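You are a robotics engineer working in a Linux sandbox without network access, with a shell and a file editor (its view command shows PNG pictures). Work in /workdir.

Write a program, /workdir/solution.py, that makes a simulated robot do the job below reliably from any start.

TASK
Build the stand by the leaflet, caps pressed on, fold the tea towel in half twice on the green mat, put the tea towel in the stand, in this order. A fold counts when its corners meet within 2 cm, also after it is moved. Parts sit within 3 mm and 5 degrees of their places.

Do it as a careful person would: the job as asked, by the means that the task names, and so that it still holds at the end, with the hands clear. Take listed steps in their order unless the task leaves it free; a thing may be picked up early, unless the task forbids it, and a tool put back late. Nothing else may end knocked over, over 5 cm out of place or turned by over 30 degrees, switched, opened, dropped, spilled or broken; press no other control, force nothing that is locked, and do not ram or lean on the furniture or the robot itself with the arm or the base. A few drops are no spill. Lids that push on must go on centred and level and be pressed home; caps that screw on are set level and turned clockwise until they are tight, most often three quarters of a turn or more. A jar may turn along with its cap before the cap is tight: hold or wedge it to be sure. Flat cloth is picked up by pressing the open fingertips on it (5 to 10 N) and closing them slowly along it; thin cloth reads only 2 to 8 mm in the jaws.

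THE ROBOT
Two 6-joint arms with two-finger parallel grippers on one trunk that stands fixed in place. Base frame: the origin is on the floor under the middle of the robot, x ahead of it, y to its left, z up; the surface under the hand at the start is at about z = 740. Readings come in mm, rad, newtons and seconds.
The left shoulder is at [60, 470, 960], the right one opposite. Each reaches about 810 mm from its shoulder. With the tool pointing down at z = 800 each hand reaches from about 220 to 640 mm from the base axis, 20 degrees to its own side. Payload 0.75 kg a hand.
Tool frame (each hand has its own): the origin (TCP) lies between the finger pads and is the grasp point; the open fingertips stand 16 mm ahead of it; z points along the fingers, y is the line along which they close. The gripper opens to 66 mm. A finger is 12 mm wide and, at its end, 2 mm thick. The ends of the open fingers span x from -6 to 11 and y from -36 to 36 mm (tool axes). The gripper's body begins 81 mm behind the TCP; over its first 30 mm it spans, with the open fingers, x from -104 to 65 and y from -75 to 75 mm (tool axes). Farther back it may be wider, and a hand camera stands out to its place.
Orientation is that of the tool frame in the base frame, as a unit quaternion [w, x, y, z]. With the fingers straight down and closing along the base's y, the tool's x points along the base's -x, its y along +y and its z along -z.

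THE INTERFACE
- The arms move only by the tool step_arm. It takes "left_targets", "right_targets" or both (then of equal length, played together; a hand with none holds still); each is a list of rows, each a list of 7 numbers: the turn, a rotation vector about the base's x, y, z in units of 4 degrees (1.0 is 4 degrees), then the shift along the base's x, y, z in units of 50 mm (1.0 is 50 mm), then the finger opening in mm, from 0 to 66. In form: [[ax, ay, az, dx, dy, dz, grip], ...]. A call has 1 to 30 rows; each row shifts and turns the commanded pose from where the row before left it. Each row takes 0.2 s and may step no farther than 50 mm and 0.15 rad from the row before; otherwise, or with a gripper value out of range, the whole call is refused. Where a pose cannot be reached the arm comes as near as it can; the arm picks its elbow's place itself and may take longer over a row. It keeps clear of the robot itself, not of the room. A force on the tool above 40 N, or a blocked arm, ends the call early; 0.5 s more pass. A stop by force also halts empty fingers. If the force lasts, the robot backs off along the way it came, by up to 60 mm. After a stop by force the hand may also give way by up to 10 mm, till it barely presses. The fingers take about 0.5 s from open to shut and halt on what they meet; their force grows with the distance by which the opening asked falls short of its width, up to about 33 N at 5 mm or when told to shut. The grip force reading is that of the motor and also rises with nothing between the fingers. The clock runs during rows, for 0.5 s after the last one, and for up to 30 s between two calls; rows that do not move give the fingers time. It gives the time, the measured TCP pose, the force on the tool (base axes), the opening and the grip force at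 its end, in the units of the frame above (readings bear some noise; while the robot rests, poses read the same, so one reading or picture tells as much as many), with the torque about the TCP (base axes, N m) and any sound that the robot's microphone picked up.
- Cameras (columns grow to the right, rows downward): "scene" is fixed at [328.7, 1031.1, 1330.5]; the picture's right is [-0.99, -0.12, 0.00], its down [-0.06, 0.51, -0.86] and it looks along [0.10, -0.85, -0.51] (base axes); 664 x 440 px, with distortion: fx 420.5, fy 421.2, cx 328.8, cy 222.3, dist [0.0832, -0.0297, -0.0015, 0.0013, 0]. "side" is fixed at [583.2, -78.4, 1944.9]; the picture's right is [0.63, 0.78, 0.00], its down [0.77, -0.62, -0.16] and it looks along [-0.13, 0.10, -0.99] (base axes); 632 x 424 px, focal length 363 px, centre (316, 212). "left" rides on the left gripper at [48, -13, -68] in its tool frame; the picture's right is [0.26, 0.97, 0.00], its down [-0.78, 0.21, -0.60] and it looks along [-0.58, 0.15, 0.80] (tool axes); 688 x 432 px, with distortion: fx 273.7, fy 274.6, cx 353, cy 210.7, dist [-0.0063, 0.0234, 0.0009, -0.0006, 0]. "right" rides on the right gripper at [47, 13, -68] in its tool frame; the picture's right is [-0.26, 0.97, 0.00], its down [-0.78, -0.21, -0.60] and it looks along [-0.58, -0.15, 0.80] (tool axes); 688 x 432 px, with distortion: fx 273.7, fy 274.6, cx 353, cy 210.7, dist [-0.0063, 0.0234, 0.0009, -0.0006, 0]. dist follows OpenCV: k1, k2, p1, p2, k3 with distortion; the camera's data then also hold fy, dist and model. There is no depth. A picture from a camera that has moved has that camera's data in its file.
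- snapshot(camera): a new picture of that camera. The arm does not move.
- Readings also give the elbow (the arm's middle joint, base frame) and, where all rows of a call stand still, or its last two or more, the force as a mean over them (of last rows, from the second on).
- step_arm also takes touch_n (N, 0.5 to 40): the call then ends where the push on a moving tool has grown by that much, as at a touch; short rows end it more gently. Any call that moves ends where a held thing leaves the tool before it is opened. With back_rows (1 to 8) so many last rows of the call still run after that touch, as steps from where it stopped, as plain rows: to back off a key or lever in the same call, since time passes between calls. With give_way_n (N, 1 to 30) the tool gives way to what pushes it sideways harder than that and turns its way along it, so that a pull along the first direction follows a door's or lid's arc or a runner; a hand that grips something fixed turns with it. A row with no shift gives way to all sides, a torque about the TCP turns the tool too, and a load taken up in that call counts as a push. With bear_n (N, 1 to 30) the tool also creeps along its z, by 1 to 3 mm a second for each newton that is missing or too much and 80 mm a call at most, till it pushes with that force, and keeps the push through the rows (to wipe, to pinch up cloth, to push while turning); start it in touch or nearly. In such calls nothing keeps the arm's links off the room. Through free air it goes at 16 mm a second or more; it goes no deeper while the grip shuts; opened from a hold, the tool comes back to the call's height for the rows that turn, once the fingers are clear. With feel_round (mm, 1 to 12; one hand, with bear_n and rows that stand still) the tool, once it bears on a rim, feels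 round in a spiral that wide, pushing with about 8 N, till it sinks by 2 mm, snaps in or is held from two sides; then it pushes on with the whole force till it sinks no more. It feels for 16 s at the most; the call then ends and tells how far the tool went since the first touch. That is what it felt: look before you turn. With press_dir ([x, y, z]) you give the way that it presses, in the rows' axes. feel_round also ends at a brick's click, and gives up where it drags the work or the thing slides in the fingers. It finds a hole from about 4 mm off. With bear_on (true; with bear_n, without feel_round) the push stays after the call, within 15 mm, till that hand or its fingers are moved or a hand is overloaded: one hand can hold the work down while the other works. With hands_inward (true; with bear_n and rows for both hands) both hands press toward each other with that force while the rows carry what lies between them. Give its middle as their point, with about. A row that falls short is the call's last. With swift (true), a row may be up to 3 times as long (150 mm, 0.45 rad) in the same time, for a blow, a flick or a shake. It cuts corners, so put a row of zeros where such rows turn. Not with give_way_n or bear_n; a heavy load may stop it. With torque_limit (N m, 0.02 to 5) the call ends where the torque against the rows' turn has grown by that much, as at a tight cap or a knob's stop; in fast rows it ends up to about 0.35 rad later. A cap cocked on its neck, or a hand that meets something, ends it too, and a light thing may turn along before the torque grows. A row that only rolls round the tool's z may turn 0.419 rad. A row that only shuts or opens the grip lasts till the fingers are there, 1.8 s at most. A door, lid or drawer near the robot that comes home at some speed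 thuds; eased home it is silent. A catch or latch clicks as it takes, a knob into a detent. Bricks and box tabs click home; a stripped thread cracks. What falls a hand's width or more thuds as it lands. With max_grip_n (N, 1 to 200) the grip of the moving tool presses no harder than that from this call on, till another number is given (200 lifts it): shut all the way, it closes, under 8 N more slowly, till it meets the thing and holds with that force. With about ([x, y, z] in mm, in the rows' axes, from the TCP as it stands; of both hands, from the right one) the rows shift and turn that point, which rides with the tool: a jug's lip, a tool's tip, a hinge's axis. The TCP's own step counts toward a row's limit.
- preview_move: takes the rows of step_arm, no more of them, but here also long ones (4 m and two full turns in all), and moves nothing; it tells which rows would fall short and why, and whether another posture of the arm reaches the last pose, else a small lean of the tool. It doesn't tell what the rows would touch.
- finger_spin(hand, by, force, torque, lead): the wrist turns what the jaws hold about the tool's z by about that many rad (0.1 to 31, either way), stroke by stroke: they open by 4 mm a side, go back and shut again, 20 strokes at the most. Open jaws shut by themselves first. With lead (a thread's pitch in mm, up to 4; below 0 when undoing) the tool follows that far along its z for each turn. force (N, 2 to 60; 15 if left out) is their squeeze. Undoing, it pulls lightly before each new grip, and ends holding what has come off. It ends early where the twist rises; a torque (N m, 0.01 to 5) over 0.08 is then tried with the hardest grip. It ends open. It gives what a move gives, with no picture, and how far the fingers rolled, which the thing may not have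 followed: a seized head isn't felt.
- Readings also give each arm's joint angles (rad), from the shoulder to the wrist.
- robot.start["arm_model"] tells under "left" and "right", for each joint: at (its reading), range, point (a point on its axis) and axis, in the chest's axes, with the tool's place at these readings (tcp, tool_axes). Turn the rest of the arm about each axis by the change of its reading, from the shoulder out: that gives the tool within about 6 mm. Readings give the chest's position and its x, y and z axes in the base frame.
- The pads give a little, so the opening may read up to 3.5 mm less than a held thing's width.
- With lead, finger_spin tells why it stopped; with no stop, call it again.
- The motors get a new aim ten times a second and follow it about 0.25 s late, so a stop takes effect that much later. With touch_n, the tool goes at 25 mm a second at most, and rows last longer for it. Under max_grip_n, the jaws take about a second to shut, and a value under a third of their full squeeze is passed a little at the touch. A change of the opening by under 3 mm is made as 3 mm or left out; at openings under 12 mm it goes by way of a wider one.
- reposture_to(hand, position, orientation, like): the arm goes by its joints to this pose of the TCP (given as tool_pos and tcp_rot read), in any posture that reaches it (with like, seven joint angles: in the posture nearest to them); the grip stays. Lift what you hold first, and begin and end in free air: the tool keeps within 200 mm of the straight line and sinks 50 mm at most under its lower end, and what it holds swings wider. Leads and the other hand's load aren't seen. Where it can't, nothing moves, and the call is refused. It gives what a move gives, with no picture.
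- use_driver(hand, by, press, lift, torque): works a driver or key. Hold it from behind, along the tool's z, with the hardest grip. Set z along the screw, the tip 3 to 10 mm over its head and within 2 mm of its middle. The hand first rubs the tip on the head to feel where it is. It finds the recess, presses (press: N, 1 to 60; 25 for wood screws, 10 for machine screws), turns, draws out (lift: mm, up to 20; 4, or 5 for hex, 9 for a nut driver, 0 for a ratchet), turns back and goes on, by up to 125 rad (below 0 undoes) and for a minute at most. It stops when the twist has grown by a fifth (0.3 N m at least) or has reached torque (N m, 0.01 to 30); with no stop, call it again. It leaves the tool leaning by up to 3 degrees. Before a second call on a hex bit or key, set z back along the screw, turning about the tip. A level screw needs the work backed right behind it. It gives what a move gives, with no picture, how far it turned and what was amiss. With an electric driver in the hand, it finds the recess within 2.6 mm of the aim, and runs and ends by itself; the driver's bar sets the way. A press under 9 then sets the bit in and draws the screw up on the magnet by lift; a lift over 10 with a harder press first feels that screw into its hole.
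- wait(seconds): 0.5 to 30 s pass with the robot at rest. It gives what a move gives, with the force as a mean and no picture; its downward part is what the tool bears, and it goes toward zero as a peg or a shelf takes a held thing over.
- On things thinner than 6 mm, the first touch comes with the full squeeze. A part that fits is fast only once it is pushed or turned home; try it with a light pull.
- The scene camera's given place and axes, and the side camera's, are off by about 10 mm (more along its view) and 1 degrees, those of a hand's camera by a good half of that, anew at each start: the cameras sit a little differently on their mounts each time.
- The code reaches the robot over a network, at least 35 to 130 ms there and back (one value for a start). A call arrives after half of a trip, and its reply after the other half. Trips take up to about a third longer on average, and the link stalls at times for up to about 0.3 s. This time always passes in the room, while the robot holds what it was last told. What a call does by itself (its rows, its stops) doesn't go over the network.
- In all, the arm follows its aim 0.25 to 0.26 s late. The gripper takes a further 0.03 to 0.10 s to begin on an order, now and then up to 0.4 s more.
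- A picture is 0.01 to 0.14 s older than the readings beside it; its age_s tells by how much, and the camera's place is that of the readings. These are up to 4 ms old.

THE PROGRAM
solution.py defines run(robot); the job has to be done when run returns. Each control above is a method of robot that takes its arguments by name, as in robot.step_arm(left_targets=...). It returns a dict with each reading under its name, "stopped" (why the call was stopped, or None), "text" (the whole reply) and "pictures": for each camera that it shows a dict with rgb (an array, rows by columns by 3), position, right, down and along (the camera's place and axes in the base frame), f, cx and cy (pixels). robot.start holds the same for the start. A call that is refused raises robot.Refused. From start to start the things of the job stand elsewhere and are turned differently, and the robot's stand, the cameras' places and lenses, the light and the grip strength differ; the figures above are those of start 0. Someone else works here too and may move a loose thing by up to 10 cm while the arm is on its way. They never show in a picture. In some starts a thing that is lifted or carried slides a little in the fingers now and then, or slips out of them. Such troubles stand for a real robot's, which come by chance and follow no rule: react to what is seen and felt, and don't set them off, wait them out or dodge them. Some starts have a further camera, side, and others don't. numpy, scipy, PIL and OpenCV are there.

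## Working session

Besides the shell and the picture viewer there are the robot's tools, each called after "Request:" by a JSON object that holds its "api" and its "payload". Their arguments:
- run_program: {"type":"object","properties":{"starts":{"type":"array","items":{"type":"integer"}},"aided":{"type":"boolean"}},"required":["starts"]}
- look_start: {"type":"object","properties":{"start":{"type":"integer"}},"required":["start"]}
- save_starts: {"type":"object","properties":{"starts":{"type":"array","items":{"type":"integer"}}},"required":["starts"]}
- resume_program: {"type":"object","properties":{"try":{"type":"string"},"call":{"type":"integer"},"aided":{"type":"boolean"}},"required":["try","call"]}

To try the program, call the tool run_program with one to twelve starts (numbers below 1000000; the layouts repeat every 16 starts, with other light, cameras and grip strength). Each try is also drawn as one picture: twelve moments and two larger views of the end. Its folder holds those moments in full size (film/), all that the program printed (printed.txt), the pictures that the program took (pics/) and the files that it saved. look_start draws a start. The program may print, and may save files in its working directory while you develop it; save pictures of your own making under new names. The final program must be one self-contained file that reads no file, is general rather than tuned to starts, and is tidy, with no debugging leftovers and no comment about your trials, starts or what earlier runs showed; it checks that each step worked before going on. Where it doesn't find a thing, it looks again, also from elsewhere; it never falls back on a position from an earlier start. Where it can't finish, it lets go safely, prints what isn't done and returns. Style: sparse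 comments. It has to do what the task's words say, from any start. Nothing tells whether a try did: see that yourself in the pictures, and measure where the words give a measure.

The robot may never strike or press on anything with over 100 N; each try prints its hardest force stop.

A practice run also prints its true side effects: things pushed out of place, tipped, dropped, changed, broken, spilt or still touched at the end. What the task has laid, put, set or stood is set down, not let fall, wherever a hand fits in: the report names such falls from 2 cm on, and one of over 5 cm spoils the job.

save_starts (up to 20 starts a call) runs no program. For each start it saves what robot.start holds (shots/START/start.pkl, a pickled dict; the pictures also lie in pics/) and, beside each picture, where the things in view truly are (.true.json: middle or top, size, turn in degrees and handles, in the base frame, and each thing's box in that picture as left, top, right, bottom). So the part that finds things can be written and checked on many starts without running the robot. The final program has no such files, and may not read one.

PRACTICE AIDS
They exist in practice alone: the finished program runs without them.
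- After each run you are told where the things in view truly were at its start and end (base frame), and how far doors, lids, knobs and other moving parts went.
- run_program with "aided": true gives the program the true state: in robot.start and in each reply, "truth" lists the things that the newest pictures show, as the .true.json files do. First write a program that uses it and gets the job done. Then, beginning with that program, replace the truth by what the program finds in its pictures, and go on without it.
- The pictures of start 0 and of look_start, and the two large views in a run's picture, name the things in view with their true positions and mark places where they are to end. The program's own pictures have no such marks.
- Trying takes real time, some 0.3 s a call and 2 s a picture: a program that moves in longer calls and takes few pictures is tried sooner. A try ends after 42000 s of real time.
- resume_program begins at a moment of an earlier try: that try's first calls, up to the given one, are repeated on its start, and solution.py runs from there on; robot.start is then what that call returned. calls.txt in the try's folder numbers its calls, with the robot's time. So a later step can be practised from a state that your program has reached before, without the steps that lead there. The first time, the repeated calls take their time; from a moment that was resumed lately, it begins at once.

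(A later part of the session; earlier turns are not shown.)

```bash
cd /workdir && ls && wc -l src/*.py
```

```text
dev
pics
runs
shots
solution.py
src
start0
view
  116 src/a_geom.py
  312 src/b_arm.py
  215 src/c_shot.py
  129 src/d_fit.py
  305 src/e_find.py
  130 src/f_hand.py
  429 src/g_build.py
  246 src/h_towel.py
   42 src/i_run.py
 1924 total
Run 075: closed-long-side scoop (w64, layer .7, 14 N) takes 4 layers 3/3, but in the hang the lower half's open end curls under (50). Ideas: closed END grip + comb over the price board toward robot; or corners in hand.
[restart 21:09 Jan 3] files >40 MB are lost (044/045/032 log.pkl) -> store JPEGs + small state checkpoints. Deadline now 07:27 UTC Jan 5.
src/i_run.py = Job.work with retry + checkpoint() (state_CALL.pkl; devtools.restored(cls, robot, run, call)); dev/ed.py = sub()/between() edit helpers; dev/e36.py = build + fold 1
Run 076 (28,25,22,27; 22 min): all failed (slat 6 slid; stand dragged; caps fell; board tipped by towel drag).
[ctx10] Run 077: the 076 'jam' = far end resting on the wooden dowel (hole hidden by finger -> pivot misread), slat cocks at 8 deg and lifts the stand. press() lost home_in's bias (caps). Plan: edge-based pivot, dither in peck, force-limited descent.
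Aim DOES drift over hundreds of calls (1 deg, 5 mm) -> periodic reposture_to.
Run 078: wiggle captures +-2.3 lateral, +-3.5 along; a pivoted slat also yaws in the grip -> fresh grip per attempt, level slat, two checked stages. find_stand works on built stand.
```

```bash
cd /workdir && cat src/a_geom.py src/b_arm.py
```

```text
"""Builds the tea towel stand, folds the towel twice and lays it in the stand.

Lengths are in mm. Poses are 4 x 4 matrices in the base frame.
"""
import contextlib
import copy
import functools
import itertools
import re

import cv2
import numpy as np
from scipy.optimize import least_squares
from scipy.spatial.transform import Rotation

import pickle, time, traceback  #dev
LOG = open('log.txt', 'w') if __name__ != 'sol' else None  #dev
KEPT = []  #dev
def say(*a):  #dev
    with np.printoptions(precision=2, suppress=True, linewidth=250):  #dev
        print(*[round(x, 2) if isinstance(x, float) else x for x in a], file=LOG, flush=True)  #dev
def packed(rgb):  #dev
    return cv2.imencode('.jpg', np.ascontiguousarray(rgb[..., ::-1]), [cv2.IMWRITE_JPEG_QUALITY, 95, cv2.IMWRITE_JPEG_SAMPLING_FACTOR, 0x111111])[1]  #dev
def keep(*a):  #dev
    if LOG:  #dev
        with open('log.pkl', 'ab') as f:  #dev
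            pickle.dump(a, f)  #dev

TABLE = 740.0
UP = np.array([0.0, 0.0, 1.0])
rad, deg, norm = np.radians, np.degrees, np.linalg.norm


class Trouble(Exception):
    """A step that did not work."""


# ---------------------------------------------------------------- geometry

def rx(a):
    c, s = np.cos(a), np.sin(a)
    return np.array([[1, 0, 0], [0, c, -s], [0, s, c]])


def ry(a):
    c, s = np.cos(a), np.sin(a)
    return np.array([[c, 0, s], [0, 1, 0], [-s, 0, c]])


def rz(a):
    c, s = np.cos(a), np.sin(a)
    return np.array([[c, -s, 0], [s, c, 0], [0, 0, 1]])


def spin(vector):
    return cv2.Rodrigues(np.asarray(vector, float))[0]


def turn_of(matrix):
    return Rotation.from_matrix(matrix[:3, :3]).as_rotvec()


def frame(position=(0, 0, 0), axes=np.eye(3)):
    pose = np.eye(4)
    pose[:3, :3], pose[:3, 3] = axes, position
    return pose


def inverse(pose):
    return frame(-pose[:3, :3].T @ pose[:3, 3], pose[:3, :3].T)


def apply(pose, points):
    return np.asarray(points, float) @ pose[:3, :3].T + pose[:3, 3]


def shifted(pose, by):
    return frame(pose[:3, 3] + by, pose[:3, :3])


def raised(pose, by):
    return shifted(pose, by * UP)


def blend(a, b, share):
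    axes = spin(share * turn_of(b @ inverse(a))) @ a[:3, :3]
    return frame(a[:3, 3] + share * (b[:3, 3] - a[:3, 3]), axes)


def unit(vector):
    return vector / max(norm(vector), 1e-9)


def wrap(angle, period=2 * np.pi):
    return (angle + period / 2) % period - period / 2


def bearing(vector):
    return np.arctan2(vector[1], vector[0])


def toward(angle):
    return np.array([np.cos(angle), np.sin(angle), 0.0])


def at_height(point, z):
    return np.array([point[0], point[1], z])


def tool_pose(position, heading, pitch=0.0, roll=0.0):
    """Fingers down; the hand camera looks along heading, and pitch leans the fingers that way."""
    return frame(position, rz(heading) @ rx(roll) @ ry(np.pi - pitch))


def heading_of(pose):
    return bearing(pose[:3, 1]) - np.pi / 2


# ---------------------------------------------------------------- arms

UPPER_ARM, FOREARM, HAND = np.array([59.6, 0.0, 300.0]), 300.0, 199.8
TIP = 16.0
OPEN = 66.0
SIDEWAYS = [0, 3, 5]
JOINT_LOW = np.array([-2.0, -1.6, 0.45, -2.6, 0.15, -2.9])
JOINT_HIGH = np.array([2.0, 1.17, 2.95, 2.6, 2.1, 2.9])
FRICTION, LOAD_FRICTION = rad([0.33, 0.1, 0.38, 0.15, 0.1, 0.2]), rad([0, 0.08, 0, 0, 0, 0])
SAG = rad([0.0, 0.13, 0.085, 0.0, 0.0, 0.0])
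GIVE = rad([0.25, 0.25, 0.25, 0.8, 0.6, 0.8])


class Arm:
    """Kinematics, calibration and friction state of one arm."""

    def __init__(self, name, start):
        self.name = name
        self.side = 1 if name == 'left' else -1
        self.shoulder = np.array(start['arm_model'][name]['point'][1]) + start['chest position']
        self.errors = np.zeros(16)
        self.tint = np.ones(3, np.float32)
        self.grip, self.taken = OPEN, None
        self.update(start)
        self.aim, self.steps = self.read.copy(), 0
        self.slack = np.zeros(6)
        self.goal = self.pose
        self.mount = inverse(self.fk(self.read)) @ camera_pose(start['pictures'][name])

    def update(self, reply):
        w, x, y, z = reply[self.name + '_tcp_rot']
        axes = Rotation.from_quat([x, y, z, w]).as_matrix()
        self.read = self.ik(frame(reply[self.name + '_tool_pos'], axes))
        self.opening = reply[self.name + '_grip_width']
        self.force = np.array(reply[self.name + '_contact_force'])

    def fk(self, q):
        upper = rz(q[0]) @ ry(q[1])
        fore = upper @ ry(q[2])
        axes = fore @ rz(q[3]) @ ry(q[4]) @ rz(q[5])
        return frame(self.shoulder + upper @ UPPER_ARM + FOREARM * fore[:, 2] + HAND * axes[:, 2], axes)

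    def ik(self, pose):
        wrist = pose[:3, 3] - HAND * pose[:3, 2] - self.shoulder
        upper, crook = norm(UPPER_ARM), np.arctan2(UPPER_ARM[0], UPPER_ARM[2])
        bend = np.arccos(np.clip((wrist @ wrist - upper ** 2 - FOREARM ** 2) / (2 * upper * FOREARM), -1, 1))
        waist = bearing(wrist)
        lift = (np.arctan2(norm(wrist[:2]), wrist[2]) - crook
                - np.arctan2(FOREARM * np.sin(bend), upper + FOREARM * np.cos(bend)))
        rest = (rz(waist) @ ry(lift + bend + crook)).T @ pose[:3, :3]
        return np.array([waist, lift, bend + crook, bearing(rest[:, 2]),
                         np.arccos(np.clip(rest[2, 2], -1, 1)), np.arctan2(rest[2, 1], -rest[2, 0])])

    def margin(self, pose):
        """How far the nearest joint is from its limit at this pose; below zero it is out of reach."""
        q = self.ik(pose)
        return min((q - JOINT_LOW).min(), (JOINT_HIGH - q).min())

    @staticmethod
    def load(q):
        """Rough gravity torque on each joint, N m."""
        fore = ry(q[1] + q[2])
        hand = fore @ rz(q[3]) @ ry(q[4])
        lever = np.cross(hand[:, 2], -0.7 * UP)
        elbow = lever[1] + 4.1 * fore[0, 2]
        shoulder = elbow + 0.024 * (ry(q[1]) @ UPPER_ARM)[0]
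        return np.array([0.0, shoulder, elbow, lever @ fore[:, 2], lever @ hand[:, 1], 0.0])

    def offsets(self, q, errors=None):
        errors = self.errors if errors is None else errors
        flex = np.r_[0, errors[12:16], 0] * (self.load(q) - [0, 8, 4, 0, 0, 0])
        return rad(errors[:6] + flex)

    def true_camera(self, q, errors=None):
        errors = self.errors if errors is None else errors
        mount = frame(self.mount[:3, 3] + errors[6:9], spin(rad(errors[9:12])) @ self.mount[:3, :3])
        return self.fk(q + self.offsets(q, errors)) @ mount

    @property
    def pose(self):
        return self.fk(self.read + self.offsets(self.read))

    def reading_for(self, pose):
        q = self.ik(pose)
        return q - self.offsets(q)

    def lag(self, q, slack):
        """How far the joints rest from their aim after moving in the directions slack (-1 to 1)."""
        load = self.load(q)
        return SAG * load - slack * (FRICTION + LOAD_FRICTION * np.abs(load))

    def torques(self, q, force):
        """The joint torques, in N m, with which the fingertips exert a force."""
        tip = apply(self.fk(q), TIP * UP)
        return np.array([(apply(self.fk(q + 1e-3 * joint), TIP * UP) - tip) @ force for joint in np.eye(6)])

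    def natural_heading(self, point):
        return bearing(point - self.shoulder)


def camera_pose(picture):
    axes = np.array([picture['right'], picture['down'], picture['along']], float).T
    return frame(picture['position'], Rotation.from_matrix(axes).as_matrix())


class Rig:
    """Moves the arms to true poses and takes pictures."""

    def __init__(self, robot):
        self.robot = robot
        self.left, self.right = Arm('left', robot.start), Arm('right', robot.start)
        self.arms = (self.left, self.right)
        self.clock = 0.0  #dev
        self.calls = 0  #dev
        self.truth = robot.start.get('truth')  #dev

    def note(self, reply):
        for arm in self.arms:
            arm.update(reply)
        self.clock = reply['clock']  #dev
        self.calls += 1  #dev
        self.reply = reply  #dev
        for line in reply['text'].split('\n'):  #dev
            if 'sound' in line.lower() or 'heard' in line.lower(): say('   SOUND', self.calls, line)  #dev
        return reply

    def aim_at(self, arm, q):
        """Gives the arm an absolute aim: steps let its aim drift, and after a stop it is not known."""
        aim = arm.fk(q)
        x, y, z, w = Rotation.from_matrix(aim[:3, :3]).as_quat()
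        self.note(self.robot.reposture_to(hand=arm.name, position=aim[:3, 3].tolist(), orientation=[w, x, y, z]))
        arm.aim, arm.steps = q, 0

    def resync(self, arm, pose):
        q = arm.reading_for(pose)
        arm.goal, arm.slack = pose, np.clip((q - arm.read) / rad(0.3), -1, 1)
        self.aim_at(arm, q - arm.lag(q, arm.slack))

    def send(self, aims, grips=None, **options):
        """Plays joint aims, {arm: [q, ...]}, ramping to any new grips; returns why it was stopped, if it was."""
        count, first = len(next(iter(aims.values()))), 0
        widths = {arm: np.linspace(arm.grip, (grips or {}).get(arm, arm.grip), count + 1)[1:] for arm in aims}
        while first < count:
            rows, part = {}, slice(first, first + 30)
            for arm, path in aims.items():
                poses = [arm.fk(q) for q in [arm.aim] + path[part]]
                rows[arm.name + '_targets'] = [
                    [*(deg(turn_of(b @ inverse(a))) / 4).tolist(), *((b - a)[:3, 3] / 50).tolist(), float(width)]
                    for a, b, width in zip(poses, poses[1:], widths[arm][part])]
                arm.aim, arm.grip, arm.steps = path[part][-1], widths[arm][part][-1], arm.steps + 1
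            reply = self.note(self.robot.step_arm(**rows, **options))
            keep('step', self.calls, [(a.name, a.aim.copy(), a.read.copy(), a.force, np.array(reply[a.name + '_moment']), reply.get(a.name + '_mean force'), a.slack.copy()) for a in aims])  #dev
            stopped = reply['stopped'] or ('out of reach' if 'out of reach' in reply['text'] else None)
            if stopped: say('   STOP', stopped, [l for l in reply['text'].split('\n') if 'reach' in l])  #dev
            slip = re.search(r'row (\d+).*left the tool', stopped or '')
            if slip and grips:
                # Cloth that shifts between moving jaws counts as lost.
                first += int(slip[1])
                for arm in aims:
                    arm.grip = widths[arm][first - 1]
                    self.aim_at(arm, aims[arm][first - 1])
            elif stopped:
                for arm in aims:
                    self.resync(arm, arm.pose)
                return stopped
            else:
                first += 30
        return None

    @staticmethod
    def eased(paths, speed):
        """The places on the paths, counted in poses, of rows that ease in and out."""
        spans = np.max([[max(norm((b - a)[:3, 3]), 270 * norm(turn_of(b @ inverse(a))), 1e-3)
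                         for a, b in zip(path, path[1:])] for path in paths], axis=0)
        marks, steps = np.r_[0, np.cumsum(spans)], []
        while sum(steps) < marks[-1]:
            steps.insert(0, min(0.2 * speed, 6.0 * 2 ** min(len(steps), 4)))
        if len(steps) > 3:
            steps = [steps[0] / 2] + steps
        return np.interp(np.cumsum(steps) / sum(steps) * marks[-1], marks, np.arange(len(marks)))

    def follow(self, paths, speed=180.0, pressing=False, push=None, **options):
        """Moves along {arm: [pose, ...]} together, at no speed a row to each pose.

        push is {arm: the force to exert, one for all poses or one for each}.
        """
        paths = {arm: [arm.goal] + path for arm, path in paths.items()}
        count = len(next(iter(paths.values())))
        places = self.eased(paths.values(), speed) if speed else range(1, count)
        aims, slacks = {}, {}
        for arm, path in paths.items():
            aims[arm] = []
            last, slack = arm.reading_for(path[0]), arm.slack
            for place in places:
                k = min(int(place), count - 2)
                pose = blend(path[k], path[k + 1], place - k)
                q = arm.reading_for(pose)
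                if arm.margin(pose) < min(-0.06, arm.margin(path[0]) - 0.01) or abs(q[5] - last[5]) > 1:
                    raise Trouble(f'the {arm.name} arm cannot reach {pose[:3, 3].round()}')
                torque = arm.torques(q, np.resize(push[arm], (count - 1, 3))[min(int(np.ceil(place)), count - 1) - 1]) if push else np.zeros(6)
                slack = np.clip(slack + (q - last) / rad(0.1), -1, 1)
                slack[1:3] = np.where(np.abs(torque) > 0.3, np.sign(torque), slack)[1:3]
                if pressing:
                    slack[1] = max(slack[1], 0.3)
                last = q
                aims[arm].append(q + GIVE * torque - arm.lag(q, slack))
            slacks[arm] = slack
        aims = self.within_limits(aims)
        for arm, path in paths.items():
            arm.goal, arm.slack = path[-1], slacks[arm]
        return self.send(aims, **options)

    @staticmethod
    def within_limits(aims):
        """Splits the rows that would step too far."""
        out = {arm: [] for arm in aims}
        for row in zip(*aims.values()):
            lasts = [out[arm][-1] if out[arm] else arm.aim for arm in aims]
            pairs = [(arm.fk(a), arm.fk(b)) for arm, a, b in zip(aims, lasts, row)]
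            parts = int(max(max(norm((b - a)[:3, 3]) / 47, norm(turn_of(b @ inverse(a))) / 0.143) for a, b in pairs)) + 1
            for arm, a, b in zip(aims, lasts, row):
                out[arm] += [a + (b - a) * (k + 1) / parts for k in range(parts)]
        return out

    def move(self, arm, *poses, speed=180.0):
        """A free move; a wide turn of the wrist goes the way that its joint allows."""
        if arm.steps > 10 and arm.goal[2, 3] > TABLE + 120:
            with contextlib.suppress(self.robot.Refused):
                self.aim_at(arm, arm.aim)
        path = [arm.goal]
        for pose in poses:
            start, roll = path[-1], (arm.ik(path[-1])[5], arm.ik(pose)[5])
            if abs(roll[1] - roll[0]) > 1.5:
                for share in (0.25, 0.5, 0.75):
                    fingers = unit(start[:3, 2] + share * (pose[:3, 2] - start[:3, 2]))
                    axes = spin(np.cross(start[:3, 2], fingers)) @ start[:3, :3]
                    q = arm.ik(frame(blend(start, pose, share)[:3, 3], axes))
                    path.append(arm.fk(np.r_[q[:5], roll[0] + share * (roll[1] - roll[0])]))
            path.append(pose)
        self.move_together({arm: path[1:]}, speed)

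    def move_together(self, paths, speed=180.0, **options):
        stopped = self.follow(paths, speed, **options)
        if stopped:
            raise Trouble(f'a move was stopped: {stopped}')

    def settle(self, *arms, within=1.0, tries=5):
        """Works off what friction left of the way to the goal."""
        for _ in range(tries):
            aims = {}
            for arm in arms:
                miss = arm.goal @ inverse(arm.pose)
                if max(norm((arm.goal - arm.pose)[:3, 3]), 130 * norm(turn_of(miss))) < within:
                    continue
                q = arm.reading_for(arm.goal)
                due = np.abs(q - arm.read) > within * rad([0.055, 0.055, 0.08, 0.15, 0.15, 0.2])
                way = np.sign(q - arm.read)
                onward = due & (way * arm.slack > 0.99)
                arm.slack = np.where(due, way, arm.slack)
                aim = np.where(onward, arm.aim + q - arm.read, np.where(due, q - arm.lag(q, 0.85 * arm.slack), arm.aim))
                aims[arm] = [(arm.aim + aim) / 2, aim]
            if not aims or self.send(aims):
                break
            say('      settle', *[np.r_[(a.goal - a.pose)[:3, 3], deg(turn_of(a.goal @ inverse(a.pose)))] for a in aims])  #dev

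    def home_in(self, arm, pose, within=0.35, tries=14):
        """Comes down onto pose again and again, each time with only the joints that are still off."""
        want = arm.reading_for(pose)
        out, radius = toward(want[0]), norm((pose[:3, 3] - arm.shoulder)[:2])
        away = rad([0.6, -1.2, -1.3, 0.8, 2.5, 1.0])
        lag, back = arm.lag(want, -np.sign(away)), arm.lag(want, np.sign(away))
        moving, count, still = np.ones(6, bool), np.zeros(6), arm.aim
        for attempt in range(tries):
            rows = [want + away - back] * 2 + [want + share * away - lag for share in (0.5, 0.15, 0)]
            if self.send({arm: [np.where(moving, row, still) for row in rows]}):
                raise Trouble('the hand was stopped above the stand')
            count += moving
            lag += moving * (arm.read - arm.aim - lag) / np.minimum(count, 3)
            still = arm.aim.copy()
            still[SIDEWAYS] = (arm.read - (lag + back) / 2)[SIDEWAYS]
            miss, turn = apply(pose, TIP * UP) - apply(arm.pose, TIP * UP), turn_of(pose @ inverse(arm.pose))[2]
            allowed = within * (1 + 0.08 * attempt)
            swing = miss @ np.cross(UP, out)
            moving[0] = abs(swing) > allowed
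            moving[[1, 2, 4]] = abs(miss @ out) > 1.3 * allowed or abs(miss[2]) > 2
            want[0] = arm.read[0] + moving[0] * swing / radius
            twist = turn - (want[0] - arm.read[0])
            moving[3], moving[5] = False, 130 * abs(twist) > allowed
            want[5] = arm.read[5] - twist
            say('      home', np.array([miss @ out, swing, miss[2], deg(turn)]), moving.astype(int))  #dev
            if not moving.any():
                break
        arm.goal, arm.slack = arm.pose, -np.sign(away)
        arm.slack[SIDEWAYS] = 0
        return still - arm.read

    def jaws(self, arm, opening, rows=1, **options):
        arm.grip = opening
        self.send({arm: [arm.aim] * rows}, **options)
        return arm.opening

    def shoot(self, arm, tag=''):
        reply = self.robot.snapshot(camera=arm.name)
        picture = reply['pictures'][arm.name]
        self.truth = reply.get('truth')  #dev
        shot = Shot(picture, arm)
        say('   shot', self.calls + 1, arm.name, tag, 't', self.clock, arm.pose[:3, 3])  #dev
        self.calls += 1  #dev
        keep('shot', self.calls, tag, arm.name, {**picture, 'rgb': packed(picture['rgb']), 'tint': arm.tint}, arm.errors.copy(), arm.mount, arm.opening, self.truth)  #dev
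        return shot
```

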